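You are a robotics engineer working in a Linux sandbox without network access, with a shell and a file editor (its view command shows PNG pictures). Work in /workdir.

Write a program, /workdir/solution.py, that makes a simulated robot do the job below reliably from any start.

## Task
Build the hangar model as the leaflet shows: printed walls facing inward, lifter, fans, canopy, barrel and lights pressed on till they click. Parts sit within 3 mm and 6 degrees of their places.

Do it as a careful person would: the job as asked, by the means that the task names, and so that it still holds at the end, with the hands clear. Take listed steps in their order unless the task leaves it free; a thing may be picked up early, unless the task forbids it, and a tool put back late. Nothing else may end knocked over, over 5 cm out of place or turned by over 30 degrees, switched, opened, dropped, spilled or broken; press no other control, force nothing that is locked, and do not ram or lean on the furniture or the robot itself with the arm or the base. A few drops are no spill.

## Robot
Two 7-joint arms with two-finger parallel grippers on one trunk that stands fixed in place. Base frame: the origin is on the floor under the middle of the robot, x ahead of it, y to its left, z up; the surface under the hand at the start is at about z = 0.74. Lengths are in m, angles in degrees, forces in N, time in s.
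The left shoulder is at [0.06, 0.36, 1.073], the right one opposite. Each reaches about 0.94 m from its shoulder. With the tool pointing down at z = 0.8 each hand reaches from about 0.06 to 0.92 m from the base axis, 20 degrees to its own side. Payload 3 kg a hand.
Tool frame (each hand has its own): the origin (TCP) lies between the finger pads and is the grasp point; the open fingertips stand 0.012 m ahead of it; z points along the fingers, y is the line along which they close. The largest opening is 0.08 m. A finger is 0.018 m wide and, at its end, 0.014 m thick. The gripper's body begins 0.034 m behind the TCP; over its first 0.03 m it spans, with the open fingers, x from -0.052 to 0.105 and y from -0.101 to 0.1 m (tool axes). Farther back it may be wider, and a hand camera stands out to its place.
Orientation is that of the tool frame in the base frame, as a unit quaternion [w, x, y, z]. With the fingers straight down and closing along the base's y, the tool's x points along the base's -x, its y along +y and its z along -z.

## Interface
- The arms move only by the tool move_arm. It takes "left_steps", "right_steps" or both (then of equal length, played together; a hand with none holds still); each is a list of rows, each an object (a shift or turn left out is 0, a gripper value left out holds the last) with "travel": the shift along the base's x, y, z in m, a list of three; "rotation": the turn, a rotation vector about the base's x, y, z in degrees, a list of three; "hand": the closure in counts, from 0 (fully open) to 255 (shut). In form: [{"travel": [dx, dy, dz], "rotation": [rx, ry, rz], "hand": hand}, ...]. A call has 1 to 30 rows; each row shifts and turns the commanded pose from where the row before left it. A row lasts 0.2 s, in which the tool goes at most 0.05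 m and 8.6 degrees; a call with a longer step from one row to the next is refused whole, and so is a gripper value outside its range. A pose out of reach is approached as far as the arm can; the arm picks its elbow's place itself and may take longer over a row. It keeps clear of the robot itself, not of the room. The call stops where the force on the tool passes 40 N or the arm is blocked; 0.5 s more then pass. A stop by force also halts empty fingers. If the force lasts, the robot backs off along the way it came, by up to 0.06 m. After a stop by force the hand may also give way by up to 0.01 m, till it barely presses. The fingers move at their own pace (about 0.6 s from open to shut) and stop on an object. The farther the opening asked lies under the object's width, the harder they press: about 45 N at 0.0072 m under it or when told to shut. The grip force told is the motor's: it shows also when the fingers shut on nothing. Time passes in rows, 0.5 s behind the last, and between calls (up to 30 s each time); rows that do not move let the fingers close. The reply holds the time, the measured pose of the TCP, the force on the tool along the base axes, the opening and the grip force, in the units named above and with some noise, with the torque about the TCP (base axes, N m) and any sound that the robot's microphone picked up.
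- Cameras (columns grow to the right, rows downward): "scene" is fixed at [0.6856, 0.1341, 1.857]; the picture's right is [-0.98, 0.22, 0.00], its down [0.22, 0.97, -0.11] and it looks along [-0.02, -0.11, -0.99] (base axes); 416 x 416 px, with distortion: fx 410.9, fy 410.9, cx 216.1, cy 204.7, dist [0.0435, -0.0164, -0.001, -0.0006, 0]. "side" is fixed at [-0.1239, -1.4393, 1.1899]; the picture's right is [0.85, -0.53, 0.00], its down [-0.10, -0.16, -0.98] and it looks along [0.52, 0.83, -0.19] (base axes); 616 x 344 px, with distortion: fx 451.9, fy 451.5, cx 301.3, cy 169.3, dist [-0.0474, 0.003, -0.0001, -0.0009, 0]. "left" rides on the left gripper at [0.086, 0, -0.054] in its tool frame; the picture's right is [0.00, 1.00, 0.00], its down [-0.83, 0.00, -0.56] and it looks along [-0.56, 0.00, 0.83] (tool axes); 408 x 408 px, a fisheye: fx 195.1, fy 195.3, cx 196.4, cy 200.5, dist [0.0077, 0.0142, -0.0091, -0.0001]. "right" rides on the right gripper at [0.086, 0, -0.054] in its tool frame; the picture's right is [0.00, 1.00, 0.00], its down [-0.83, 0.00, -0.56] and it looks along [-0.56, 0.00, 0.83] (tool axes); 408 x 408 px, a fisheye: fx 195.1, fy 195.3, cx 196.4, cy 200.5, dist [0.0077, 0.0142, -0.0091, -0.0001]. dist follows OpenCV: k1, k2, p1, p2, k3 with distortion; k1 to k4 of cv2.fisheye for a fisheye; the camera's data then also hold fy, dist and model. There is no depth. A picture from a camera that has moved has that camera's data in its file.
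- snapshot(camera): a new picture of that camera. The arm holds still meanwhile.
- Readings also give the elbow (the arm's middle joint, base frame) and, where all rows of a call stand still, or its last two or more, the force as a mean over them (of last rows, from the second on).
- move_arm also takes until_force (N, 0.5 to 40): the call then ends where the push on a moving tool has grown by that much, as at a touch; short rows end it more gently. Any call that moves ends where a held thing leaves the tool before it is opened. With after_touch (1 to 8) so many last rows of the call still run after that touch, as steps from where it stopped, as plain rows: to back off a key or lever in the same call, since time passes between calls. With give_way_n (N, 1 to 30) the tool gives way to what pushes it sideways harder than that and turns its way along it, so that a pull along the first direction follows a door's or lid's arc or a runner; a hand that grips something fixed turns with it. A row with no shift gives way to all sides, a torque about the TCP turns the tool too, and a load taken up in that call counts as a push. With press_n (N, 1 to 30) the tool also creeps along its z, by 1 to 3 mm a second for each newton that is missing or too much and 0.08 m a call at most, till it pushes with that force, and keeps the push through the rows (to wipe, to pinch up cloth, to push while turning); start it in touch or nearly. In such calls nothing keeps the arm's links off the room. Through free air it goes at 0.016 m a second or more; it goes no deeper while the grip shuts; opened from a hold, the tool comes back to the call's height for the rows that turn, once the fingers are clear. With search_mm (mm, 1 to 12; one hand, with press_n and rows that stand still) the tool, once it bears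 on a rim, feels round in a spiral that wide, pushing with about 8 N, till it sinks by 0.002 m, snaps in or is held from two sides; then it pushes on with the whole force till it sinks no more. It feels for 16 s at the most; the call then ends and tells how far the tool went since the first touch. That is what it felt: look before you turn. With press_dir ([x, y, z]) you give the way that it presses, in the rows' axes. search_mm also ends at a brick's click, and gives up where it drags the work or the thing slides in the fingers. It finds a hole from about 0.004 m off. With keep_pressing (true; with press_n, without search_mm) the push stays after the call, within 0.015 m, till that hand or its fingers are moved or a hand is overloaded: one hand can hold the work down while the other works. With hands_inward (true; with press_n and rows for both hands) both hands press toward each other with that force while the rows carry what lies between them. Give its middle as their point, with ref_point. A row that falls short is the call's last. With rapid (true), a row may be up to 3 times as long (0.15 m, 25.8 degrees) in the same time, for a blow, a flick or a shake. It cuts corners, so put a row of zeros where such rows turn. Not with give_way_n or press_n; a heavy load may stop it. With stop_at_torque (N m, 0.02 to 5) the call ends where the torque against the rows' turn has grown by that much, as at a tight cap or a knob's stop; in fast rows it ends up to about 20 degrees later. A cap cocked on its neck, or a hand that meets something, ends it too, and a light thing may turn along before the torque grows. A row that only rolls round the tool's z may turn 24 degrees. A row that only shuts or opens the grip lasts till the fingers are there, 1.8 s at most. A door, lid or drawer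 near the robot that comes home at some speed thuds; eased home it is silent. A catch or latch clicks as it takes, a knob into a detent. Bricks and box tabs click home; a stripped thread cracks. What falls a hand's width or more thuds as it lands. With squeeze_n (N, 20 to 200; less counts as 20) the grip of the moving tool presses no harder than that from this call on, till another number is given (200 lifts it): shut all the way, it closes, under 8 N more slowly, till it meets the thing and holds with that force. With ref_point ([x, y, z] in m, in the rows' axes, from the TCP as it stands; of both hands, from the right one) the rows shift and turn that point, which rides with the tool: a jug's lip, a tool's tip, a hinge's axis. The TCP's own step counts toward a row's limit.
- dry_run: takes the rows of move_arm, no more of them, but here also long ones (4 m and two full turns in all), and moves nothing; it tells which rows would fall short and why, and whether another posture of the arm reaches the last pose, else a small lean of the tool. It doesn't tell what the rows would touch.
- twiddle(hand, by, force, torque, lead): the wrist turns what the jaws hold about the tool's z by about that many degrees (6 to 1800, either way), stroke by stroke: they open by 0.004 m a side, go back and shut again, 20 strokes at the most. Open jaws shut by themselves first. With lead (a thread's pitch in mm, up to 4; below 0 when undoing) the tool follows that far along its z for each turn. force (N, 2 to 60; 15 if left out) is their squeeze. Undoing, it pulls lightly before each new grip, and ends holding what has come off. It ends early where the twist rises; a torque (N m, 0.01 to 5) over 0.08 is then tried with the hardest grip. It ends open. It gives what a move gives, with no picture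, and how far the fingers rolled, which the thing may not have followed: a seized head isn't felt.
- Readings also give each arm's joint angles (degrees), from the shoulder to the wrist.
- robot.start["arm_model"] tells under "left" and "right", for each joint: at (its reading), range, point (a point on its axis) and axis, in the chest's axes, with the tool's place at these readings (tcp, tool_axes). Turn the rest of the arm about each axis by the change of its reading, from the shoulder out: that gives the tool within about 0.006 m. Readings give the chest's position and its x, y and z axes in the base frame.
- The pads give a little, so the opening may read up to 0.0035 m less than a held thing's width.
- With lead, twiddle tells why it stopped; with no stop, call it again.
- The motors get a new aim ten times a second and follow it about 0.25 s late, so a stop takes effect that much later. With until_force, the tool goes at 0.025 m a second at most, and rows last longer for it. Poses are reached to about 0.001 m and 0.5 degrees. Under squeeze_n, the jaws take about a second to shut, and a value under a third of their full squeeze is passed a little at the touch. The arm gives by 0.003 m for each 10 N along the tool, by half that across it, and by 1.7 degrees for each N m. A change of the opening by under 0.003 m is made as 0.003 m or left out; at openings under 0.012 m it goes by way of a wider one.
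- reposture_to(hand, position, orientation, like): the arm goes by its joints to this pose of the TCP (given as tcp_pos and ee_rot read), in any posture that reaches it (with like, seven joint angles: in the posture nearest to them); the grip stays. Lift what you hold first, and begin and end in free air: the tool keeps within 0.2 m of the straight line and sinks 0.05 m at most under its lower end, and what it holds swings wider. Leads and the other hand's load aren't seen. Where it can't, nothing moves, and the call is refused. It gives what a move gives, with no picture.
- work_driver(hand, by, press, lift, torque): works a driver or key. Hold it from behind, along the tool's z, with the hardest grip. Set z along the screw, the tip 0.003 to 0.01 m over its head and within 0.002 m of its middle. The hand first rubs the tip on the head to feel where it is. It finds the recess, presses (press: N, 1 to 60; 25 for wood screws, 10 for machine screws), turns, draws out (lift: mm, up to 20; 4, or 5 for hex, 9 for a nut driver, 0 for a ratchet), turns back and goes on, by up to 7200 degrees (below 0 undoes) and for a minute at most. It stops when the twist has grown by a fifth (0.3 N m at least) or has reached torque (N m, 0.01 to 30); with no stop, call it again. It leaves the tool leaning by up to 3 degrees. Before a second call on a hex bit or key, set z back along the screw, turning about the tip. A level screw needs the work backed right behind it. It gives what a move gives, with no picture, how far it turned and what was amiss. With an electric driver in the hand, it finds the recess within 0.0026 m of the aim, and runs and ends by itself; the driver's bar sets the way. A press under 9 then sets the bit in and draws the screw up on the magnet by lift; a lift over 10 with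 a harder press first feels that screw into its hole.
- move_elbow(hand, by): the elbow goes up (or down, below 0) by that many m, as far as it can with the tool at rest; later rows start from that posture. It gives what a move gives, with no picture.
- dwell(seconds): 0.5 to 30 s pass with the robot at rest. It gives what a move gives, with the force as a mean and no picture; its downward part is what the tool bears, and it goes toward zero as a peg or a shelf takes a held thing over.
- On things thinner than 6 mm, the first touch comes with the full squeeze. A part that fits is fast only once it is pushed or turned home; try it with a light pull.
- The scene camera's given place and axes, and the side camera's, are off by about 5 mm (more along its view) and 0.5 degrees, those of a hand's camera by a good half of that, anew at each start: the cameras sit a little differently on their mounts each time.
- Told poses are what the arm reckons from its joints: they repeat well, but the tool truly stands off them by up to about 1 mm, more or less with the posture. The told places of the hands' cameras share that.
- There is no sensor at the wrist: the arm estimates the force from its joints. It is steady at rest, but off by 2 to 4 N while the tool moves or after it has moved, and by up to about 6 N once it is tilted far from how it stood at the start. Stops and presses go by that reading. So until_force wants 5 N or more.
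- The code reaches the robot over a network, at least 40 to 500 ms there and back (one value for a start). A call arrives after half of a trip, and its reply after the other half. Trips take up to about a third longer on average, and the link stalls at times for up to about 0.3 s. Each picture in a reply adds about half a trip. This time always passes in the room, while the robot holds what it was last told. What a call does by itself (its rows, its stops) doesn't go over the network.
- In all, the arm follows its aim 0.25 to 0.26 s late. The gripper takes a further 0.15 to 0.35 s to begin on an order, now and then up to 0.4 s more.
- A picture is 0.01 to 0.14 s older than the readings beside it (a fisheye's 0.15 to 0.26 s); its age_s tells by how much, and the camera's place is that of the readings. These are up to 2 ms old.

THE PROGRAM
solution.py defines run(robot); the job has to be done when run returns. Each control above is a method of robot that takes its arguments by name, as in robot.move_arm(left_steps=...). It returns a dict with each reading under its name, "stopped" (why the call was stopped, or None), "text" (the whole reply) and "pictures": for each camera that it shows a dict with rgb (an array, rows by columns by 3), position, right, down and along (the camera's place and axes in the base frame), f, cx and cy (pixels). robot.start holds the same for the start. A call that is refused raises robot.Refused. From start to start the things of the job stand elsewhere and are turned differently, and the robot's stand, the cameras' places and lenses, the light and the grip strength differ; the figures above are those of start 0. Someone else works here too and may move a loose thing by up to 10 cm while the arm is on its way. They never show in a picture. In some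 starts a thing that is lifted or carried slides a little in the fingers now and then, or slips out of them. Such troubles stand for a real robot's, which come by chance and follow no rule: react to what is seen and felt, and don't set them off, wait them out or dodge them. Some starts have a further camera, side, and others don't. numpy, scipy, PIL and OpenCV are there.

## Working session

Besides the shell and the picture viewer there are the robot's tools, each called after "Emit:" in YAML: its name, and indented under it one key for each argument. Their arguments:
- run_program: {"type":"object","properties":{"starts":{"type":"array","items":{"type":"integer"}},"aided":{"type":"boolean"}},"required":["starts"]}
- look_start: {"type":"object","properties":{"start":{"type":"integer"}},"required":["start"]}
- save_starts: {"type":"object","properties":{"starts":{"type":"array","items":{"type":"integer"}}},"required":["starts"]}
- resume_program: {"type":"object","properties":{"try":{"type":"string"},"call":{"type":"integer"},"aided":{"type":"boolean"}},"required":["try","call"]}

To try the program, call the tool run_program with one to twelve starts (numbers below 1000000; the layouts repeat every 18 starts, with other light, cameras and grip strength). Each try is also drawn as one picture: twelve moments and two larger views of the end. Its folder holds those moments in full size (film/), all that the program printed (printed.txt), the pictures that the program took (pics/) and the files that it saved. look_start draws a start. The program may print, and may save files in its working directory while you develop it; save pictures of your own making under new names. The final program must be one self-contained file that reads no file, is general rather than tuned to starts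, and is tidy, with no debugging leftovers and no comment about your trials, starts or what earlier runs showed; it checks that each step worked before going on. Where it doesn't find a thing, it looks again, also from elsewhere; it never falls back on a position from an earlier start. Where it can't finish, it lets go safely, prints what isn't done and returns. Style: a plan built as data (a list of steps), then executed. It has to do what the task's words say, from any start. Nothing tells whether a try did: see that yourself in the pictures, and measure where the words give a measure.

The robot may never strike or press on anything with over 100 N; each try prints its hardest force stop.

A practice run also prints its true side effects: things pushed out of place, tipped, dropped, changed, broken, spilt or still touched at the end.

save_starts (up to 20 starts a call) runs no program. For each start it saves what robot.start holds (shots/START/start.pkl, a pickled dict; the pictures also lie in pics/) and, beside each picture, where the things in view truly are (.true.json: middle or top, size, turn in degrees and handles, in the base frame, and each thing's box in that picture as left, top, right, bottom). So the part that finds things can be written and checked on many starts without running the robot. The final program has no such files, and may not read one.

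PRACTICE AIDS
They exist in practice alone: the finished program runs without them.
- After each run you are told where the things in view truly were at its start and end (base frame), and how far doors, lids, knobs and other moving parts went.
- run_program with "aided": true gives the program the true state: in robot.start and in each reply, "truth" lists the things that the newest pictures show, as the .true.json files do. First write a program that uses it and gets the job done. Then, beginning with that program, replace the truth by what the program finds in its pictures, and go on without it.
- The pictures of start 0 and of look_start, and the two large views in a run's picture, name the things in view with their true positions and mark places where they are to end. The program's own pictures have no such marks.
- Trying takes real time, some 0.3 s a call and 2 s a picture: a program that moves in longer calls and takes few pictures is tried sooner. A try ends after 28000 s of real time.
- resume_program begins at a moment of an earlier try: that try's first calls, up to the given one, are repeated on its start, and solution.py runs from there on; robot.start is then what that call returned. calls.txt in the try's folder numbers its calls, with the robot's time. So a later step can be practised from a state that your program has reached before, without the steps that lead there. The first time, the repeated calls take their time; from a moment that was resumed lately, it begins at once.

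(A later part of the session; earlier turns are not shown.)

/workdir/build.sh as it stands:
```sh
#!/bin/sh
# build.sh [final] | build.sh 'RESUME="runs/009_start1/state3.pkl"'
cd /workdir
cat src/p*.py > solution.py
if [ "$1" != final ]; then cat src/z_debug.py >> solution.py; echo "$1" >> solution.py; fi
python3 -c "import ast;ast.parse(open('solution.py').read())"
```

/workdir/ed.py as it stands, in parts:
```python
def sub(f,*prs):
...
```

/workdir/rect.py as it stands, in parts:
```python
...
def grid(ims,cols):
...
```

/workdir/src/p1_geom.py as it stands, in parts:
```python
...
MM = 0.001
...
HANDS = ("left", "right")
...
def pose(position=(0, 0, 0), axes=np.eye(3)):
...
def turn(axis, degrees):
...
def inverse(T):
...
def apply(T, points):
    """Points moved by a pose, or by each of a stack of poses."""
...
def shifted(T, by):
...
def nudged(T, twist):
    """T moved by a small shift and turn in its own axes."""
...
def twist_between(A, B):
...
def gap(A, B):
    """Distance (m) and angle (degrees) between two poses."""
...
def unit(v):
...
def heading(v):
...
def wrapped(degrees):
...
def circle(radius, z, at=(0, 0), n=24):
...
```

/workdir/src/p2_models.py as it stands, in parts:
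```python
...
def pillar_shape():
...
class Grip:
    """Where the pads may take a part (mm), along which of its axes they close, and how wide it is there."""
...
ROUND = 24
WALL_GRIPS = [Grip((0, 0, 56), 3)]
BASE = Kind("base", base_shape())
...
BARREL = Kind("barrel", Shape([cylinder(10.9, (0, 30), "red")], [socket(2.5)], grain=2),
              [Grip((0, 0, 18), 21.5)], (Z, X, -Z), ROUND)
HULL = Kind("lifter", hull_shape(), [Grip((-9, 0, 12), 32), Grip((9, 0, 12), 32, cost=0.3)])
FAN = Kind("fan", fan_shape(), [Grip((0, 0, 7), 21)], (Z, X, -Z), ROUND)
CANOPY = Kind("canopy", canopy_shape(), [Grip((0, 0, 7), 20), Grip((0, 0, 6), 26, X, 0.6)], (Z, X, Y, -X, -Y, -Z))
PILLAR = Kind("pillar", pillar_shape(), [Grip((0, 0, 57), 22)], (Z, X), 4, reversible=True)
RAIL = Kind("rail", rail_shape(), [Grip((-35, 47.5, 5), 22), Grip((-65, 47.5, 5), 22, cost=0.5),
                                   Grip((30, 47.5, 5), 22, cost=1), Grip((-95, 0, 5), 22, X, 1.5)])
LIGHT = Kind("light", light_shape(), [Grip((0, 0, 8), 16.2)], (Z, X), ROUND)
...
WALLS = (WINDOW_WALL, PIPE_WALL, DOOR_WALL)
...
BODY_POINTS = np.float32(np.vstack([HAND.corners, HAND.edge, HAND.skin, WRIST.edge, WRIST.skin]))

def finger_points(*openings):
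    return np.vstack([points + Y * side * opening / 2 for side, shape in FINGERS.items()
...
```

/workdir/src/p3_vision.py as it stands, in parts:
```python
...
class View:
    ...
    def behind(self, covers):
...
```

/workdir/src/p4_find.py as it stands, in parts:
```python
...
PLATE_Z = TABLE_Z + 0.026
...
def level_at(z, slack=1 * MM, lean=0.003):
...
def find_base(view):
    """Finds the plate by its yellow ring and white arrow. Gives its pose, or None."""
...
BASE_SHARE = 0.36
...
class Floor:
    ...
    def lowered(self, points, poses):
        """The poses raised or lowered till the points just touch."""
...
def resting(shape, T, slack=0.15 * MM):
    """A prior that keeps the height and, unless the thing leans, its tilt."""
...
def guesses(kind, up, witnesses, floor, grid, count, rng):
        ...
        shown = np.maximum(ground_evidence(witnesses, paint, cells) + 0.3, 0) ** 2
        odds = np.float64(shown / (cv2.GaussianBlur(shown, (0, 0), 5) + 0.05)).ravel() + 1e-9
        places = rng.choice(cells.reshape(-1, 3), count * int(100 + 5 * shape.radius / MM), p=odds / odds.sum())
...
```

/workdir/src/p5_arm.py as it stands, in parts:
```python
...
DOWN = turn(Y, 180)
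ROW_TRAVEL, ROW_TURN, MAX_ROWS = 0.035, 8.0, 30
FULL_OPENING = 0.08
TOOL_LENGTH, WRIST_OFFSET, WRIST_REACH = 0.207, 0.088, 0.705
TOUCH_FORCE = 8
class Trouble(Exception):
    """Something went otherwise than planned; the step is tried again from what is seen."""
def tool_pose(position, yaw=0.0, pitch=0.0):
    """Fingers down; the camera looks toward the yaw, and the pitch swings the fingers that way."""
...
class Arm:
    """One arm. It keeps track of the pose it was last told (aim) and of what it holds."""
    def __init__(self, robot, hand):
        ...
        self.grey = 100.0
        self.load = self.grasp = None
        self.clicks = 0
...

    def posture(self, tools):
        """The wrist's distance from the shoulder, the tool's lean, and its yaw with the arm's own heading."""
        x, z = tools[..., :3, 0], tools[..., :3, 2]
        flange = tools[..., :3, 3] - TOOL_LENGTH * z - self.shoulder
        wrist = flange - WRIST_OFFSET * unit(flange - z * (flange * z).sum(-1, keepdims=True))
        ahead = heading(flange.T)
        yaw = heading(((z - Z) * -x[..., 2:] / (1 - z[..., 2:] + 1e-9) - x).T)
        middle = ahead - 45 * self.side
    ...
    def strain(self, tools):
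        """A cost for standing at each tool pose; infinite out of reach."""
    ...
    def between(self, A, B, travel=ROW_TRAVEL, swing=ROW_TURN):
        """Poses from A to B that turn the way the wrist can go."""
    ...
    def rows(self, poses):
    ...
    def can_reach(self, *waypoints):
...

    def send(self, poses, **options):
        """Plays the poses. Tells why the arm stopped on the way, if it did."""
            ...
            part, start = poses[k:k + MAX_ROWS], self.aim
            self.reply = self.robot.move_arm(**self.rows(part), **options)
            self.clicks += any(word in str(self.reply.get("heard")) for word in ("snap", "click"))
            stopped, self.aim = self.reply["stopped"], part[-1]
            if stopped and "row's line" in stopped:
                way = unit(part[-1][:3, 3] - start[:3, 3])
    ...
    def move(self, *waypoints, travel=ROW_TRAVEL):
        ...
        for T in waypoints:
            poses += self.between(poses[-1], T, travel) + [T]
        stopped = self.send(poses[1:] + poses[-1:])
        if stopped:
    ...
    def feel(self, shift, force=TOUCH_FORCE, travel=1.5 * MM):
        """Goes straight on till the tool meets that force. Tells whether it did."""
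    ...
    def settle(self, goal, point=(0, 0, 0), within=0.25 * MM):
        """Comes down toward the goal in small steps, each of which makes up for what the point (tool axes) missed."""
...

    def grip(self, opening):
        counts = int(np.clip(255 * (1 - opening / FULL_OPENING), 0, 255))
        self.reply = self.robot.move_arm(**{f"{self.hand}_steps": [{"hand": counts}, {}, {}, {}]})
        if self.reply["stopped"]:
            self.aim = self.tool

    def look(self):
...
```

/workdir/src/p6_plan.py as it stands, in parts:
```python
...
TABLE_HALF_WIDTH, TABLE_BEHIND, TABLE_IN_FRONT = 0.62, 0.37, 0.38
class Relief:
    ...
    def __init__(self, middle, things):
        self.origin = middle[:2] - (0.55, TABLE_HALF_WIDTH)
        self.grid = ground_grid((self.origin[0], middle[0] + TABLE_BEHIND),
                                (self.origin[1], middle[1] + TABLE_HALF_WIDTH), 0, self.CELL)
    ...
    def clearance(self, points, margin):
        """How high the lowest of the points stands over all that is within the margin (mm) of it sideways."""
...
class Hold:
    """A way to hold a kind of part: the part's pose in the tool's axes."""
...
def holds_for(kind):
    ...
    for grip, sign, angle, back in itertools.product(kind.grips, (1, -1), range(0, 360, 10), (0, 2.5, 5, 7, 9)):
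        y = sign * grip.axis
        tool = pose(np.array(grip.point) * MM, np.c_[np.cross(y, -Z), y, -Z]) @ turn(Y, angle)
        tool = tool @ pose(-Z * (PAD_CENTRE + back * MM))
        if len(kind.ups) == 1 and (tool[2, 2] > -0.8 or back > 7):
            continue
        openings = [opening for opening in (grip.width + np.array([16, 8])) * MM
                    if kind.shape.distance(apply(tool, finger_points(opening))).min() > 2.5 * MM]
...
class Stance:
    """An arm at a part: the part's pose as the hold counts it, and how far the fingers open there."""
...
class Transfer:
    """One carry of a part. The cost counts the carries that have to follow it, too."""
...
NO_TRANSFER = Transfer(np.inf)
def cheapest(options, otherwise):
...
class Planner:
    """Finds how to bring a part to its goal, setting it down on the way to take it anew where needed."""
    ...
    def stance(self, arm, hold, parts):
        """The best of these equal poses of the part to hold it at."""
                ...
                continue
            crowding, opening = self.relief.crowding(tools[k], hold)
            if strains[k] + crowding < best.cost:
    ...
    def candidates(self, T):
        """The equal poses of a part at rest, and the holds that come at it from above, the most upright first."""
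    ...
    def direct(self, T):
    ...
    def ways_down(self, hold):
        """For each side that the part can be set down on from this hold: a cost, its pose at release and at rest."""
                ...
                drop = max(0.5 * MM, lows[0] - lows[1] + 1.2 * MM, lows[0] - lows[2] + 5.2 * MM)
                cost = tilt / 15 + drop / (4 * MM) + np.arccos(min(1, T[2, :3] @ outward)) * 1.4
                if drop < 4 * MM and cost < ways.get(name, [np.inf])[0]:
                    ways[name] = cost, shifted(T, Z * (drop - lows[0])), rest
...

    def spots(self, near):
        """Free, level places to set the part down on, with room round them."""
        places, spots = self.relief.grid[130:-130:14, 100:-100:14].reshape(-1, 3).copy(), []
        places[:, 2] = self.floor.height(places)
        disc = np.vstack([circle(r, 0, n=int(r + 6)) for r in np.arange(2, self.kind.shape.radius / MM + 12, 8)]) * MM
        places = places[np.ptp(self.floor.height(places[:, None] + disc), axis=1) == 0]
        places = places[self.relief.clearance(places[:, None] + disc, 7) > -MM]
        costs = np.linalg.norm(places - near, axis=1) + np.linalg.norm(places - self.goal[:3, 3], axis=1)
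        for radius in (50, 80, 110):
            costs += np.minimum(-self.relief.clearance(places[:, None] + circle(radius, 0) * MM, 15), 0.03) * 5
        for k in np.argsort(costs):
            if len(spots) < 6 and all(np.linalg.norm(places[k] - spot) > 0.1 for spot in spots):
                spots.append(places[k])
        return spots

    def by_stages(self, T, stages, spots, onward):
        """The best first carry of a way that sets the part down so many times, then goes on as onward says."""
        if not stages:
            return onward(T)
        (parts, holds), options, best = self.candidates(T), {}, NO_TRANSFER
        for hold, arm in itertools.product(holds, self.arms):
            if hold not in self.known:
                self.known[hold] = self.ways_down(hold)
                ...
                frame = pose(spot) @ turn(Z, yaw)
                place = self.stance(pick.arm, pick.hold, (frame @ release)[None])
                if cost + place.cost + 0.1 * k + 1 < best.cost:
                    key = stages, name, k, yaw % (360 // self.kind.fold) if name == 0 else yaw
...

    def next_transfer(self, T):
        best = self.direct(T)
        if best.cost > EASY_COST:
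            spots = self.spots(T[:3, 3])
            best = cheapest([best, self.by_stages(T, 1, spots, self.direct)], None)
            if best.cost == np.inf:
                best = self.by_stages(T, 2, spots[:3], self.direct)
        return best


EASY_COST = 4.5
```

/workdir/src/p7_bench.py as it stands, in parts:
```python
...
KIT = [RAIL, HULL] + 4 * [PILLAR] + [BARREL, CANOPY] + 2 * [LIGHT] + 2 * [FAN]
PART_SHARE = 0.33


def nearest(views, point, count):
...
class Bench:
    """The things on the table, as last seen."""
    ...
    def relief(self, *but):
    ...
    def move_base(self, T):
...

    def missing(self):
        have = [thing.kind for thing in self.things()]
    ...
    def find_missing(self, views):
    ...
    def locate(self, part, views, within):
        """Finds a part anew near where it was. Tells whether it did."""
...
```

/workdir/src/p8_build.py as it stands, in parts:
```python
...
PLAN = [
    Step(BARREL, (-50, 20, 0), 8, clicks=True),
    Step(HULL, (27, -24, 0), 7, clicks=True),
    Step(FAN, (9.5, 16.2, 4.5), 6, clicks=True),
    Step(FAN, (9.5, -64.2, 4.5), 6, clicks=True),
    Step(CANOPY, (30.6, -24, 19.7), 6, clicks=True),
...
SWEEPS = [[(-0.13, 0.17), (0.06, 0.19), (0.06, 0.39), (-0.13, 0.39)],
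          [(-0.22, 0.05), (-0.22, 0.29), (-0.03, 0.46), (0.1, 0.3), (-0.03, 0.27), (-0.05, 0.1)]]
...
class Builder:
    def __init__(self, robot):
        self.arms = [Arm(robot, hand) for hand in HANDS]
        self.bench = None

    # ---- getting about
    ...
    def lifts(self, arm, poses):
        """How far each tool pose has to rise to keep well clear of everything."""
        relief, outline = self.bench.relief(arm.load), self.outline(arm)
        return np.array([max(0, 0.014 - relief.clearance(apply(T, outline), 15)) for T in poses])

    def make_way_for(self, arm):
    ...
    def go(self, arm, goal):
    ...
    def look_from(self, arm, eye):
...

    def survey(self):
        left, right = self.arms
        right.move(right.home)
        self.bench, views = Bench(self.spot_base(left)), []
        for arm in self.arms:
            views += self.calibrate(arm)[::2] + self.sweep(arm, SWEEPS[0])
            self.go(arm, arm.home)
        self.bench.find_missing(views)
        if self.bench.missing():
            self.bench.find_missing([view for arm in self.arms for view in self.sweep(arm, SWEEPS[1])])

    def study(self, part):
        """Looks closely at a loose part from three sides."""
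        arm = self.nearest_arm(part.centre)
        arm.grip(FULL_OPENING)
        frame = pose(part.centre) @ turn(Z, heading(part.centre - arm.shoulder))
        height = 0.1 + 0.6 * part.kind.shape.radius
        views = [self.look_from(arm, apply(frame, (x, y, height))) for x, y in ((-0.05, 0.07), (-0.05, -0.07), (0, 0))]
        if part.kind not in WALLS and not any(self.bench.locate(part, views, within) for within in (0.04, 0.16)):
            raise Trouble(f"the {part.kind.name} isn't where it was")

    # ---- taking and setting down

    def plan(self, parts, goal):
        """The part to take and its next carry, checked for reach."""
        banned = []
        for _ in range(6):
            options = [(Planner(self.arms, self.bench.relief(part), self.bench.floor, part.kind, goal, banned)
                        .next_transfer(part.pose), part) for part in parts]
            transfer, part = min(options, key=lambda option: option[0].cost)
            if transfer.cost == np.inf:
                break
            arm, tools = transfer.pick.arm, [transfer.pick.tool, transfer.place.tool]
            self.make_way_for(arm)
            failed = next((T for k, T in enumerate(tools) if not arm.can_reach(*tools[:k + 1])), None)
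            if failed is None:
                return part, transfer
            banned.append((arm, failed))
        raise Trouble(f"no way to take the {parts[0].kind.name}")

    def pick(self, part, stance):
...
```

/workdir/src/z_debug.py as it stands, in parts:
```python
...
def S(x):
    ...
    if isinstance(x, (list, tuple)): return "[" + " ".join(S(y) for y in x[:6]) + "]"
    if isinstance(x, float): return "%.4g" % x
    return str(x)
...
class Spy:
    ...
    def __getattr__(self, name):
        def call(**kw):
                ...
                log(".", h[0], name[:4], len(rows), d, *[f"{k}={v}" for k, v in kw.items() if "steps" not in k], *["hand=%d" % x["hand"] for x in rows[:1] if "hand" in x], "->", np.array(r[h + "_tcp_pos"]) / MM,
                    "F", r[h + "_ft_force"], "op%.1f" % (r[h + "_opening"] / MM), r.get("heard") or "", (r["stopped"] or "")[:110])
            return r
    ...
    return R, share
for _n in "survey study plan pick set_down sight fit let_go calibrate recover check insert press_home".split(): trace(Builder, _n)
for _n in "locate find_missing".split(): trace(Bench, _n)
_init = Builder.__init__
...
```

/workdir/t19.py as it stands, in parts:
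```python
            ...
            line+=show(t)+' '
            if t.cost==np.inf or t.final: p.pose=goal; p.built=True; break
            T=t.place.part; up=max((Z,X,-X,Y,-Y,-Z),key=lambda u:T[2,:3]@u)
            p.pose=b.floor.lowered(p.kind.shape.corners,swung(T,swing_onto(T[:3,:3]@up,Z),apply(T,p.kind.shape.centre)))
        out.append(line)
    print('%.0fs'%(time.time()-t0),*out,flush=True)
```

View /workdir/v/a.png

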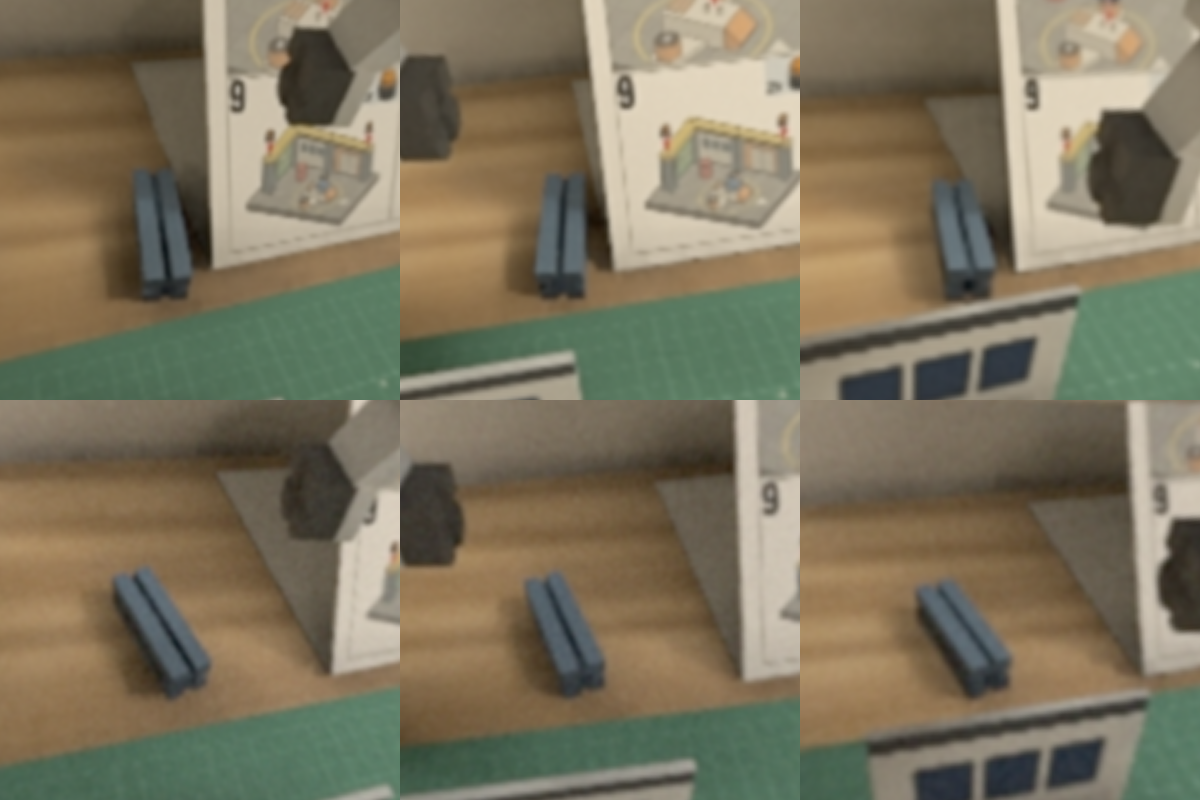

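```bash
cd /workdir && cat > t20.py <<'E'
from t19 import *
arms=[Arm(FakeRobot(),h) for h in HANDS]
b=bench(4); p=[p for p in b.parts if p.kind is PILLAR and abs(p.pose[2,2])<.5][0]
pl=Planner(arms,b.relief(p),b.floor,PILLAR,b.base.pose@PLAN[8].place,[]); print(p.pose,pl.spots(p.pose[:3,3]))
parts,holds=pl.candidates(p.pose); print([(round(h.grasp[2,2],2),round(h.cost,2),round(pl.stance(arms[0],h,parts).cost,1),list(pl.ways_down(h))) for h in holds[::4]])
print(show(pl.by_stages(p.pose,2,pl.spots(p.pose[:3,3]),pl.direct)))
E
python3 t20.py | sed 's/np.float64//g'
```

```text
[[ 0.0007  0.4412  0.8974  0.4332]
 [-0.0018 -0.8974  0.4412  0.1993]
 [ 1.     -0.0019  0.0001  0.7509]
 [ 0.      0.      0.      1.    ]] [array([0.413 , 0.1826, 0.74  ]), array([0.371 , 0.0776, 0.74  ]), array([ 0.665 , -0.0904,  0.7655]), array([ 0.371 , -0.0274,  0.74  ]), array([0.308 , 0.1616, 0.74  ]), array([0.35  , 0.2666, 0.74  ])]
[((-0.0), 0.0, (0.5), [1]), ((-0.0), 0.49, (0.5), [1]), ((0.0), 0.29, (0.7), [2]), ((-0.0), 0.15, (0.5), [2]), ((0.0), 0.04, (0.7), [1]), ((-0.17), 0.0, (1.2), [2]), ((-0.17), 0.49, (0.9), [2]), ((-0.17), 0.29, (0.9), [1]), ((-0.17), 0.15, (0.7), [1]), ((0.17), 0.04, (0.7), [1]), ((-0.17), 0.0, (1.0), [2]), ((-0.17), 0.49, (0.7), [2]), ((0.17), 0.29, (0.7), [2]), ((0.17), 0.15, (1.0), [2]), ((0.17), 0.04, (1.0), [1]), ((0.34), 0.0, inf, [1]), ((0.34), 0.49, (1.0), [1]), ((0.34), 0.29, (1.0), [2]), ((0.34), 0.15, (1.0), [2]), ((0.34), 0.04, (1.2), [1]), ((-0.34), 0.0, inf, [0, 1]), ((-0.34), 0.49, (1.0), [0, 1]), ((-0.34), 0.29, (1.0), [0, 2]), ((-0.34), 0.15, (1.1), [2]), ((-0.34), 0.04, (1.1), [1]), ((0.5), 0.0, inf, [1]), ((0.5), 0.49, (1.4), [1]), ((0.5), 0.29, (1.4), [2]), ((-0.5), 0.15, (1.2), [0, 1]), ((-0.5), 0.04, (1.7), [0, 2]), ((-0.5), 0.0, inf, [0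, 2]), ((-0.5), 0.49, (1.2), [0, 2]), ((-0.5), 0.29, (1.4), [0, 1]), ((0.5), 0.15, (1.2), [2]), ((0.5), 0.04, (2.5), [1]), ((-0.64), 0.0, inf, [0, 2]), ((-0.64), 0.49, (1.6), [0, 2]), ((-0.64), 0.29, (1.6), [0, 1]), ((-0.64), 0.15, inf, [0, 1]), ((-0.64), 0.04, inf, [0, 2]), ((0.64), 0.0, inf, [1]), ((0.64), 0.49, (1.6), [1]), ((0.64), 0.29, inf, [2]), ((0.64), 0.15, (1.6), [2]), ((0.64), 0.04, inf, [1]), ((-0.77), 0.0, inf, [0, 2]), ((-0.77), 0.49, (2.2), [0, 2]), ((-0.77), 0.29, (2.2), [0, 1]), ((0.77), 0.49, (2.3), [1]), ((-0.77), 0.0, inf, [0]), ((-0.77), 0.49, inf, [0, 1]), ((-0.77), 0.0, inf, [0]), ((-0.77), 0.49, inf, [0, 2])]
l 7.2[0/26>0/0]
```

```bash
cd /workdir && python3 - <<'E'
from ed import *
sub('p2_models.py','WALL_GRIPS = [Grip((0, 0, 56), 3)]','WALL_GRIPS = [Grip((x, 0, 56), 3, cost=abs(x) / 30) for x in (0, -20, 20)]',
'[Grip((0, 0, 18), 21.5)]','[Grip((0, 0, 18), 21.5), Grip((0, 0, 15), 30, Z, 0.5)]',
'[Grip((0, 0, 7), 21)]','[Grip((0, 0, 7), 20.5), Grip((0, 0, 6.4), 12.8, Z, 0.5)]',
'[Grip((0, 0, 57), 22)], (Z, X), 4, reversible=True)','\n              [Grip((0, 0, 57), 22), Grip((0, 0, 40), 22, cost=0.3), Grip((0, 0, 35), 70, Z, 0.5)], (Z, X), 4, True)',
'pillar_shape(), \n','pillar_shape(),\n',
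'''[Grip((-35, 47.5, 5), 22), Grip((-65, 47.5, 5), 22, cost=0.5),
                                   Grip((30, 47.5, 5), 22, cost=1), Grip((-95, 0, 5), 22, X, 1.5)])''','''[Grip((x, 47.5, 5), 22, cost=abs(x + 30) / 60) for x in (-30, -65, 30, 65)]
            + [Grip((-95, 0, 5), 22, X, 1.2)])''',
'''def finger_points''','''JOINT_POINTS = np.vstack([circle(75 * np.cos(a), -75 * np.sin(a), n=12) for a in (0, 0.5, 1, 1.4)]) * MM


def finger_points''')
sub('p5_arm.py','0.207, 0.088, 0.705','0.207, 0.088, 0.71','''    def posture(self, tools):''','''    def wrist(self, tools):
        """The way from the shoulder to the wrist joint."""
        z = tools[..., :3, 2]
        flange = tools[..., :3, 3] - TOOL_LENGTH * z - self.shoulder
        return flange - WRIST_OFFSET * unit(flange - z * (flange * z).sum(-1, keepdims=True))

    def joint_points(self, tool):
        return self.shoulder + self.wrist(tool) + JOINT_POINTS

    def posture(self, tools):''','''        x, z = tools[..., :3, 0], tools[..., :3, 2]
        flange = tools[..., :3, 3] - TOOL_LENGTH * z - self.shoulder
        wrist = flange - WRIST_OFFSET * unit(flange - z * (flange * z).sum(-1, keepdims=True))
        ahead = heading(flange.T)
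''','''        x, z, wrist = tools[..., :3, 0], tools[..., :3, 2], self.wrist(tools)
        ahead = heading(wrist.T)
''','''            poses += self.between(poses[-1], T, travel) + [T]
''','''            sinking = T[2, 3] < poses[-1][2, 3] - MM
            poses += self.between(poses[-1], T, min(travel, ROW_SINK) if sinking else travel) + [T]
''','ROW_TRAVEL, ROW_TURN, MAX_ROWS = 0.035, 8.0, 30','ROW_TRAVEL, ROW_SINK, ROW_TURN, MAX_ROWS = 0.035, 0.015, 8.0, 30',
'''            self.reply = self.robot.move_arm(**self.rows(part), **options)
            self.clicks += any(word in str(self.reply.get("heard")) for word in ("snap", "click"))
            stopped, self.aim = self.reply["stopped"], part[-1]
''','''            stopped, self.aim = self.command(**self.rows(part), **options), part[-1]
''','''    def send(self''','''    def command(self, **arguments):
        try:
            self.reply = self.robot.move_arm(**arguments)
        except self.robot.Refused as refusal:
            raise Trouble(f"the {self.hand} arm refuses: {refusal}") from refusal
        self.clicks += any(word in str(self.reply.get("heard")) for word in ("snap", "click"))
        return self.reply["stopped"]

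    def send(self''','''        self.reply = self.robot.move_arm(**{f"{self.hand}_steps": [{"hand": counts}, {}, {}, {}]})
        if self.reply["stopped"]:
''','''        if self.command(**{f"{self.hand}_steps": [{"hand": counts}, {}, {}, {}]}):
''','''    def grip(self''','''    def feel_round(self):
        """Bears on a rim and circles till the held part sinks."""
        self.send([self.aim] * 10, press_n=10, search_mm=3, press_dir=[0, 0, -1])

    def grip(self''')
sub('p6_plan.py','''        y = sign * grip.axis
        tool = pose(np.array(grip.point) * MM, np.c_[np.cross(y, -Z), y, -Z]) @ turn(Y, angle)
''','''        y, z = sign * grip.axis, -X if grip.axis[2] else -Z
        tool = pose(np.array(grip.point) * MM, np.c_[np.cross(y, z), y, z]) @ turn(Y, angle)
''','''        if len(kind.ups) == 1 and (tool[2, 2] > -0.8 or back > 7):
''','''        if (len(kind.ups) == 1 or grip.axis[2]) and abs(wrapped(angle)) > 30:
''','for opening in (grip.width + np.array([16, 8])) * MM','for opening in np.minimum((grip.width + np.array([16, 8])) * MM, FULL_OPENING)',
'''            crowding, opening = self.relief''','''            if self.relief.clearance(arm.joint_points(tools[k]), 15) < 5 * MM:
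                continue
            crowding, opening = self.relief''',
'''                cost = tilt / 15 + drop / (4 * MM) + np.arccos(min(1, T[2, :3] @ outward)) * 1.4
                if drop < 4 * MM and cost''','''                lean = np.degrees(np.arccos(min(1, T[2, :3] @ outward)))
                cost = tilt / 15 + drop / (4 * MM) + lean / 40
                if drop < 4 * MM and lean < 52 and cost''')
between('p6_plan.py','    def spots','    def by_stages','''    def spots(self, near):
        """Free places to set the part down on, with room round them."""
        places, spots = self.relief.grid[150:-130:14, 100:-100:14].reshape(-1, 3).copy(), []
        places[:, 2] = self.floor.height(places)
        disc = np.vstack([circle(r, 0) for r in np.arange(2, min(self.kind.shape.radius / MM + 12, 80), 8)]) * MM
        places = places[self.vacant(places[:, None] + disc)]
        costs = np.linalg.norm(places - near, axis=1) + np.linalg.norm(places - self.goal[:3, 3], axis=1)
        for radius in (50, 80, 110):
            costs += np.minimum(-self.relief.clearance(places[:, None] + circle(radius, 0) * MM, 15), 0.03) * 5
        for k in np.argsort(costs):
            if len(spots) < 8 and all(np.linalg.norm(places[k] - spot) > 0.1 for spot in spots):
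                spots.append(places[k])
        return spots

    def vacant(self, points):
        """Whether a patch of bare table or bare mat lies under the points."""
        floor = self.floor.height(points)
        flat = np.concatenate([points[..., :2], floor[..., None]], -1)
        return ((np.ptp(floor, axis=-1) == 0) & (floor.max(-1) < PLATE_Z - 5 * MM)
                & (self.relief.clearance(flat, 7) > -MM) & (points[..., 0].min(-1) > self.relief.front))

''')
sub('p6_plan.py','''        self.origin = middle[:2] - (0.55, TABLE_HALF_WIDTH)
''','''        self.origin, self.front = middle[:2] - (0.55, TABLE_HALF_WIDTH), middle[0] - TABLE_IN_FRONT
''','''                place = self.stance(pick.arm, pick.hold, (frame @ release)[None])
''','''                if cost + 0.1 * k + 1.4 > best.cost or not self.vacant(apply(frame @ rest, self.kind.shape.skin)):
                    continue
                place = self.stance(pick.arm, pick.hold, (frame @ release)[None])
''')
between('p6_plan.py','    def next_transfer',None,'''    def next_transfer(self, T):
        best = self.direct(T)
        if best.cost > EASY_COST:
            spots = self.spots(T[:3, 3])
            best = cheapest([best, self.by_stages(T, 1, spots, self.direct)], None)
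            if best.cost == np.inf:
                best = self.by_stages(T, 2, spots[:4], self.direct)
        return best

    def aside(self, T):
        """A carry that only takes the part out of the way."""
        spots = [spot for spot in self.spots(T[:3, 3]) if np.linalg.norm(spot - T[:3, 3]) > 0.15]
        return self.by_stages(T, 1, spots, lambda _: Transfer(1))

    def drag(self, T):
        """For a part with no room to be gripped: a stroke of the shut fingertips on its top, toward the open."""
        shape, best = self.kind.shape, NO_TRANSFER
        skin, tips = apply(T, shape.skin), finger_points(0)
        top = skin[skin[:, 2] > skin[:, 2].max() - MM]
        long = np.linalg.svd(top - top.mean(0), full_matrices=False)[2][0]
        points = [top.mean(0) + long * np.ptp(top @ long) * k for k in (0, -0.35, 0.35)]
        around = np.vstack([circle(r, 0) for r in (30, 50, 70, 90)]) * MM + top.mean(0)
        for way in (turn(Z, angle)[:3, 0] * DRAG_LENGTH for angle in range(0, 360, 30)):
            if min(self.relief.clearance(skin + way * k, 0) for k in (0.2, 0.4, 0.6, 0.8, 1.1)) < -2 * MM:
                continue
            hemmed = 10 * np.mean(self.relief.clearance((around + way)[:, None], 7) < 0)
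            for (k, point), yaw, pitch, arm in itertools.product(enumerate(points), range(0, 360, 15), (0, 15, -15),
                                                                 self.arms):
                tool = tool_pose(point, yaw, pitch) @ pose(-Z * 12 * MM - X * np.sign(pitch) * 9 * MM)
                tools = np.array([shifted(tool, way * share) for share in np.linspace(0, 1, 5)])
                cost = hemmed + 0.3 * (k > 0) + arm.strain(tools).max()
                if cost < best.cost and self.relief.clearance(apply(tools, np.vstack([BODY_POINTS, tips])), 3).min() > 0.004:
                    hold = Hold(inverse(tool) @ T, 0, [0], 0)
                    best = Transfer(cost, Stance(0, arm, hold, T, 0), Stance(0, arm, hold, shifted(T, way), 0))
        return best


EASY_COST = 4.5
DRAG_LENGTH = 0.06
''')
sub('p7_bench.py','''    def missing(self):''','''    def loose(self, kind):
        return [part for part in self.parts if part.kind is kind and not part.built]

    def missing(self):''')
s=open('src/p7_bench.py').read()+'''
    def shows(self, part, views):
        """Whether the views bear out that the part is where it is thought to be."""
        shape, spread = part.kind.shape, np.repeat([0.2 * MM, 0.003], 3)
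        views = [view.behind(self.covers(part)) for view in views]
        T, share = fit_edges(views, shape, part.pose, lambda T: twist_between(part.pose, T) / spread)
        return share > PART_SHARE and np.less(gap(T, part.pose), TOLERANCE).all()
'''
s=s.replace('PART_SHARE = 0.33\n','PART_SHARE = 0.33\nTOLERANCE = 3 * MM, 6\n')
open('src/p7_bench.py','w').write(s)
sub('p8_build.py','''        return np.array([max(0, 0.014 - relief.clearance(apply(T, outline), 15)) for T in poses])
''','''        bodies = (np.vstack([apply(T, outline), arm.joint_points(T)]) for T in poses)
        return np.array([max(0, 0.014 - relief.clearance(body, 15)) for body in bodies])
''')
between('p8_build.py','    def survey',None,'''    def survey(self):
        left, right = self.arms
        right.move(right.home)
        self.bench, views = Bench(self.spot_base(left)), []
        for arm in self.arms:
            views += self.calibrate(arm)[::2] + self.sweep(arm, SWEEPS[0])
            self.go(arm, arm.home)
        self.bench.find_missing(views)
        if self.bench.missing():
            self.search()

    def search(self):
        """Looks over the table from other places than the last time."""
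        places, views = next(self.sweeps), []
        for arm in self.arms:
            arm.grip(FULL_OPENING)
            views += self.sweep(arm, places)
        self.bench.find_missing(views)

    def look_at_base(self):
        arm = self.nearest_arm(self.bench.base.pose[:3, 3])
        for offset in ((-0.08, 0, 0.22), (-0.02, -0.08, 0.22), (-0.12, 0.08, 0.22)):
            view = self.look_from(arm, self.bench.base.pose[:3, 3] + offset)
            base = find_base(view)
            if base is not None:
                return self.bench.move_base(base)
        raise Trouble("the base isn't to be seen")

    def views_of(self, thing):
        """Pictures from above and from two sides; of a lying part, from its ends."""
        arm = self.nearest_arm(thing.centre)
        arm.grip(FULL_OPENING)
        toward = thing.centre - arm.shoulder
        if abs(thing.pose[2, 2]) < 0.7:
            way, places = thing.pose[:3, 2], ((0.08, 0), (-0.08, 0), (0, 0))
        else:
            way, places = toward, ((-0.05, 0.07), (-0.05, -0.07), (0, 0))
        frame, height = pose(thing.centre) @ turn(Z, heading(way)), 0.1 + 0.6 * thing.kind.shape.radius
        return [self.look_from(arm, apply(frame, (x, y, height))) for x, y in places]

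    def study(self, part):
        """Looks closely at a loose part, following it if it has moved. One that isn't there counts as missing."""
        for _ in range(3):
            views, was = self.views_of(part), part.centre
            if part.kind in WALLS:
                return
            if not any(self.bench.locate(part, views, within) for within in (0.04, 0.16)):
                break
            if np.linalg.norm(part.centre - was) < 0.02:
                return
        self.bench.parts.remove(part)
        raise Trouble(f"the {part.kind.name} isn't where it was")

    # ---- choosing

    def planner(self, part, goal, banned=(), without=()):
        return Planner(self.arms, self.bench.relief(part, *without), self.bench.floor, part.kind, goal, banned)

    def plan(self, part, goal, method):
        """What that method of the planner proposes, checked for reach; None if there is nothing."""
        banned = []
        for _ in range(8):
            transfer = method(self.planner(part, goal, banned), part.pose)
            if transfer.cost == np.inf:
                break
            arm, tools = transfer.pick.arm, [transfer.pick.tool, transfer.place.tool]
            self.make_way_for(arm)
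            failed = next((T for k, T in enumerate(tools) if not arm.can_reach(*tools[:k + 1])), None)
            if failed is None:
                return transfer
            banned.append((arm, failed))
        return None

    def make_room(self, part, goal):
        """Puts aside a loose part that is in the hand's way, or else drags the part into the open."""
        others = [p for p in self.bench.parts if p is not part and not p.built and p.kind not in WALLS]
        for other in sorted(others, key=lambda p: np.linalg.norm(p.centre - part.centre)):
            distance = np.linalg.norm(other.centre - [part.centre, goal[:3, 3]], axis=1).min() - other.kind.shape.radius
            if distance < 0.12 and self.planner(part, goal, without=[other]).next_transfer(part.pose).cost < np.inf:
                self.study(other)
                transfer = self.plan(other, goal, Planner.aside)
                if transfer:
                    self.pick(other, transfer.pick)
                    return self.set_down(transfer.place)
        stroke = self.plan(part, goal, Planner.drag)
        if not stroke:
            raise Trouble(f"there is no way to take the {part.kind.name}")
        self.drag(part, stroke)

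    # ---- taking and setting down

    def drag(self, part, stroke):
        arm = stroke.pick.arm
        arm.grip(0)
        self.go(arm, shifted(stroke.pick.tool, Z * 0.02))
        if arm.feel(-Z * 0.028, 6, 2 * MM):
            arm.move(shifted(arm.aim, -Z * 1.5 * MM))
            arm.feel((stroke.place.part - stroke.pick.part)[:3, 3], 15, 4 * MM)
            part.pose = shifted(part.pose, (arm.tool - stroke.pick.tool)[:3, 3] * (1, 1, 0))
        self.let_go(arm, 0)

    def resting_pose(self, arm, part, T):
        shape = part.kind.shape
        seen, share = fit_edges([arm.look().behind(self.bench.covers(part))], shape, T, resting(shape, T))
        if share < PART_SHARE or gap(seen, T)[0] > 4 * MM:
            raise Trouble(f"the {part.kind.name} isn't where it was")
        return seen @ turn(Z, np.degrees(twist_between(seen, T)[5]) * (part.kind.fold == ROUND))

    def pick(self, part, stance):
        arm, grasp = stance.arm, stance.hold.grasp
        hover = shifted(stance.tool, Z * 0.04)
        arm.grip(stance.opening)
        self.go(arm, shifted(hover, Z * self.lifts(arm, [hover])))
        T = self.resting_pose(arm, part, stance.part)
        tool = T @ inverse(grasp)
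        if arm.feel((tool - arm.aim)[:3, 3] + Z * 3 * MM, 10, 5 * MM):
            raise Trouble("the fingers met something")
        arm.move(shifted(tool, (arm.aim - arm.tool)[:3, 3]), travel=2 * MM)
        part.pose = self.resting_pose(arm, part, T)
        slip = twist_between(arm.tool, part.pose @ inverse(grasp)) * BETWEEN_PADS
        arm.grip(0)
        if not -4.5 * MM < arm.opening - stance.hold.width < 1.5 * MM or arm.opening < 1 * MM:
            arm.grip(stance.opening)
            raise Trouble(f"the fingers missed the {part.kind.name}")
        arm.load, arm.grasp, arm.source = part, nudged(np.eye(4), slip) @ grasp, stance
        arm.move(shifted(arm.aim, Z * 0.025), travel=8 * MM)

    def let_go(self, arm, opening):
        if arm.load:
            arm.load.pose, arm.load = arm.tool @ arm.grasp, None
        arm.grip(opening)
        arm.move(shifted(arm.aim, Z * 0.048), travel=0.012)

    def set_down(self, stance):
        arm = stance.arm
        lead = SLOT_DEPTH * (arm.load.kind in WALLS)
        self.go(arm, shifted(stance.part @ inverse(arm.grasp), Z * (lead + 0.02)))
        self.sight_load(arm, arm.look())
        tool = stance.part @ inverse(arm.grasp)
        if lead:
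            self.slide_in(arm, tool, lead, 2 * MM)
        else:
            arm.feel(Z * ((tool - arm.tool)[2, 3] - 1 * MM), 6)
        self.let_go(arm, stance.opening)

    # ---- fitting

    def sight_load(self, arm, view):
        """Measures how the part sits in the fingers. Tells whether it shows clearly."""
        shape, views = arm.load.kind.shape, [view.behind(self.bench.covers(arm.load))]
        spread, fits = np.array([0.3 * MM, 0.2 * MM, 0.5 * MM, 0.002, 0.02, 0.002]), []
        for slide in np.array([0, 3, 6, 9]) * MM:
            tool = shifted(view.tool, -Z * slide)
            T, share = fit_edges(views, shape, tool @ arm.grasp,
                                 lambda T: twist_between(tool, T @ inverse(arm.grasp)) / spread)
            fits.append((share + 0.08 * (slide == 0), T))
        share, T = max(fits, key=lambda fit: fit[0])
        if share > PART_SHARE:
            arm.grasp = inverse(view.tool) @ T
        return share > PART_SHARE

    def sight(self, arm):
        """Measures the base and the part in the hand in one picture."""
        view, bench = arm.look(), self.bench
        if not self.sight_load(arm, view):
            raise Trouble(f"the {arm.load.kind.name} has shifted in the fingers")
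        covers = [p.cover for p in bench.parts if p is not arm.load] + [(arm.load.kind.shape, view.tool @ arm.grasp)]
        base, share = fit_edges([view.behind(covers)], BASE.shape, bench.base.pose, level_at(PLATE_Z, 1 * MM, 0.002))
        if share < BASE_SHARE:
            raise Trouble("the base isn't where it was")
        bench.move_base(base)

    @staticmethod
    def slide_in(arm, seat, lead, enough):
        """Lowers the part onto its pin or into its groove. Tells whether it came near enough to its seat."""
        arm.settle(shifted(seat, Z * (lead + 1.5 * MM)), arm.grasp[:3, 3])
        for attempt in range(4):
            if attempt:
                arm.feel_round()
            short = (arm.tool - seat)[2, 3]
            arm.feel(-Z * (short + 8 * MM), travel=max(1 * MM, short / 24))
            if (arm.tool - seat)[2, 3] < enough:
                return True
        return False

    def fit(self, step, stance):
        arm, part, lead, base = stance.arm, stance.arm.load, step.lead * MM, self.bench.base
        place = inverse(base.pose) @ stance.part

        def seat(height=0.0):
            return shifted(base.pose @ place @ inverse(arm.grasp), Z * height)

        self.go(arm, seat(lead + 0.022))
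        self.sight(arm)
        for _ in range(3):
            arm.move(seat(lead + 7 * MM), travel=5 * MM)
            self.sight(arm)
            arm.clicks = 0
            entered = self.slide_in(arm, seat(), lead, lead - 1.5 * MM if step.clicks else 2.5 * MM)
            if entered and step.clicks:
                arm.feel(-Z * 0.03, PRESS_FORCE, 1 * MM)
            if arm.clicks or (arm.tool - seat())[2, 3] < 2.5 * MM:
                break
            arm.move(shifted(arm.aim, Z * (seat(lead + 0.01) - arm.aim)[2, 3]), travel=5 * MM)
        else:
            raise Trouble(f"the {part.kind.name} doesn't go home")
        self.let_go(arm, stance.opening)
        part.pose = base.pose @ place
        if step.clicks and not arm.clicks:
            self.press_home(arm)
        part.built = self.bench.shows(part, [arm.look()]) or self.bench.shows(part, self.views_of(part))
        if not part.built:
            raise Trouble(f"the {part.kind.name} doesn't sit in its place")

    def press_home(self, arm):
        """Presses the part under the hand with the shut fingertips."""
        above, opening = arm.aim, arm.opening
        arm.grip(0)
        arm.feel(-Z * 0.07, PRESS_FORCE + 5, 2.5 * MM)
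        arm.move(above, travel=0.01)
        arm.grip(opening)

    # ---- the steps

    def carry(self, step):
        """Brings a part one stage on toward the step's place. Tells whether it now sits there."""
        if not self.bench.loose(step.kind):
            self.search()
        goal = self.bench.base.pose @ step.place
        part = min(self.bench.loose(step.kind), default=None, key=lambda p: self.planner(p, goal).direct(p.pose).cost)
        if not part:
            raise Trouble(f"no {step.kind.name} is to be seen")
        self.study(part)
        transfer = self.plan(part, goal, Planner.next_transfer)
        if not transfer:
            self.make_room(part, goal)
        elif transfer.final:
            self.pick(part, transfer.pick)
            self.fit(step, transfer.place)
        else:
            self.pick(part, transfer.pick)
            self.set_down(transfer.place)
        return part.built

    def free_hands(self):
        """Puts back what a hand still holds, notes where a lost part fell, and lifts the hands clear."""
        for arm in self.arms:
            if arm.load and arm.opening < 0.4 * arm.source.hold.width:
                arm.load.pose = self.bench.floor.lowered(arm.load.kind.shape.corners, arm.tool @ arm.grasp)
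                arm.load = None
            lift = self.lifts(arm, [arm.aim])[0]
            if lift:
                arm.move(shifted(arm.aim, Z * min(lift + 0.01, 0.15)), travel=8 * MM)
            if arm.load:
                self.set_down(arm.source)

    def do(self, step):
        """Tells whether the step got done."""
        troubled = False
        for _ in range(CARRIES):
            try:
                if troubled:
                    self.free_hands()
                    self.look_at_base()
                    troubled = False
                if self.carry(step):
                    return True
            except Trouble:
                troubled = True
        return False

    def finish(self):
        self.free_hands()
        for arm in self.arms:
            self.go(arm, arm.home)


BETWEEN_PADS = np.array([1, 0, 1, 0, 1, 0])
PRESS_FORCE = 30
SLOT_DEPTH = 14 * MM
CARRIES = 8


def run(robot):
    builder = Builder(robot)
    builder.survey()
    left = list(itertools.dropwhile(builder.do, PLAN))
    builder.finish()
    print("Not done: " + ", ".join(step.kind.name for step in left) if left else "The hangar is built.")
''')
sub('p8_build.py','''        self.bench = None
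''','''        self.bench, self.sweeps = None, itertools.cycle(SWEEPS[::-1])
''')
sub('p5_arm.py','self.load = self.grasp = None','self.load = self.grasp = self.source = None')
sub('z_debug.py','"survey study plan pick set_down sight fit let_go calibrate recover check insert press_home"','"survey search study plan pick set_down fit let_go calibrate free_hands press_home make_room drag look_at_base"','"locate find_missing"','"locate find_missing shows"',
'''    if isinstance(x, float)''','''    if callable(x): return x.__name__
    if isinstance(x, float)''','''"op%.1f" % (r[h + "_opening"] / MM),''','''"op%.1f" % (r[h + "_opening"] / MM), "ELBOW%s" % r[h + "_elbow"] if abs(r[h + "_elbow"][1]) > 0.48 or r[h + "_elbow"][2] < 1.03 else "",''')
E
./build.sh; sed -i 's/if t.cost==np.inf or t.final:/if t.cost==np.inf and "DRAG" not in line:\n                t=Planner(arms,b.relief(p),b.floor,p.kind,goal,[]).drag(p.pose); line+="DRAG "+show(t)+" "\n            if t.cost==np.inf or t.final:/' t19.py; sed -i 's/out.append(line)/out+=[line] if len(line)>30 or "NONE" in line else []/' t19.py; export OMP_NUM_THREADS=1; (timeout 550 python3 t19.py 2 4 6 0 3 8 & timeout 550 python3 t19.py 13 14 11 9 10 15; wait)
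```

```text
18s 13 barr:r 3.8[0/-1>0/45] l 2.4[0/-45>0/-90]  pill:l 8.5[40/-190>50/-45] r 3.4[10/45>10/0]  door:l 9.8[0/-90>0/-135] r 8.1[30/45>30/90]  rail:NONE DRAG r 1.9[15/15>15/15] r 5.9[0/90>0/45] l 3.1[0/-45>0/0] 
23s 2 barr:r 5.6[18/-73>50/-0] r 1.1[0/15>0/90]  lift:r 3.8[0/89>0/180] r 2.0[0/0>0/90]  pill:NONE DRAG l 2.1[15/-30>15/-30] l 9.4[20/-166>20/-90] l 6.0[40/-90>50/-45] r 1.3[0/45>0/0] 
10s 4 fan:r 7.5[20/83>50/180] r 1.2[0/15>0/15]  pill:l 6.0[40/-154>50/-45] r 1.4[0/45>0/0] 
7s 6 barr:r 6.7[30/12>50/45] l 1.4[0/-60>0/-90]  rail:r 5.2[0/8>0/225] l 2.3[0/-135>0/-90] 
4s 0 barr:r 7.3[20/53>50/45] l 1.4[0/-60>0/-90]  rail:r 7.1[16/4>20/225] l 2.2[0/-135>0/-90] 
8s 3 cano:r 11.0[20/62>50/135] r 2.2[0/-45>0/0]  pill:l 8.5[30/-94>50/0] r 2.5[0/90>0/0]  door:l 3.3[0/-90>0/-90] r 1.8[0/90>0/90] 
37s 14 barr:r 6.2[30/-32>50/0] r 1.1[0/15>0/90]  fan:r 10.2[10/15>10/-0] r 6.5[40/-0>30/0] r 1.2[0/-0>0/15]  pill:l 6.0[40/-161>50/-45] r 1.3[0/45>0/0]  ligh:r 7.0[30/3>50/135] r 1.2[0/30>0/45] 
13s 8 barr:r 7.2[40/181>40/45] l 1.3[0/-60>0/-90]  pill:l 6.2[40/-159>50/-45] r 1.4[0/45>0/-0] 
20s 11 barr:r 7.1[30/-27>50/45] r 1.1[0/30>0/90]  pill:NONE DRAG l 2.4[15/-180>15/-180] l 9.3[10/-188>10/-45] r 6.0[40/135>50/45] r 1.2[0/45>0/0] 
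5s 9 barr:r 8.8[30/-3>50/45] l 1.4[0/-60>0/-90]  rail:r 5.3[6/41>0/0] l 2.6[0/0>0/-90] 
15s 10 barr:r 7.7[30/35>50/45] r 1.1[0/30>0/90]  ligh:r 14.0[20/-85>50/45] r 7.3[30/45>50/-0] r 1.2[0/0>0/30] 
24s 15 barr:r 8.7[0/-76>0/45] r 6.1[30/45>50/45] r 1.1[0/30>0/90]  lift:r 3.9[0/73>0/180] r 1.9[0/0>0/90]  cano:r 12.4[7/-10>40/180] r 7.5[40/0>30/0] r 2.0[0/90>0/0]  pill:r 6.0[40/192>50/45] r 1.1[0/45>0/0] 
```

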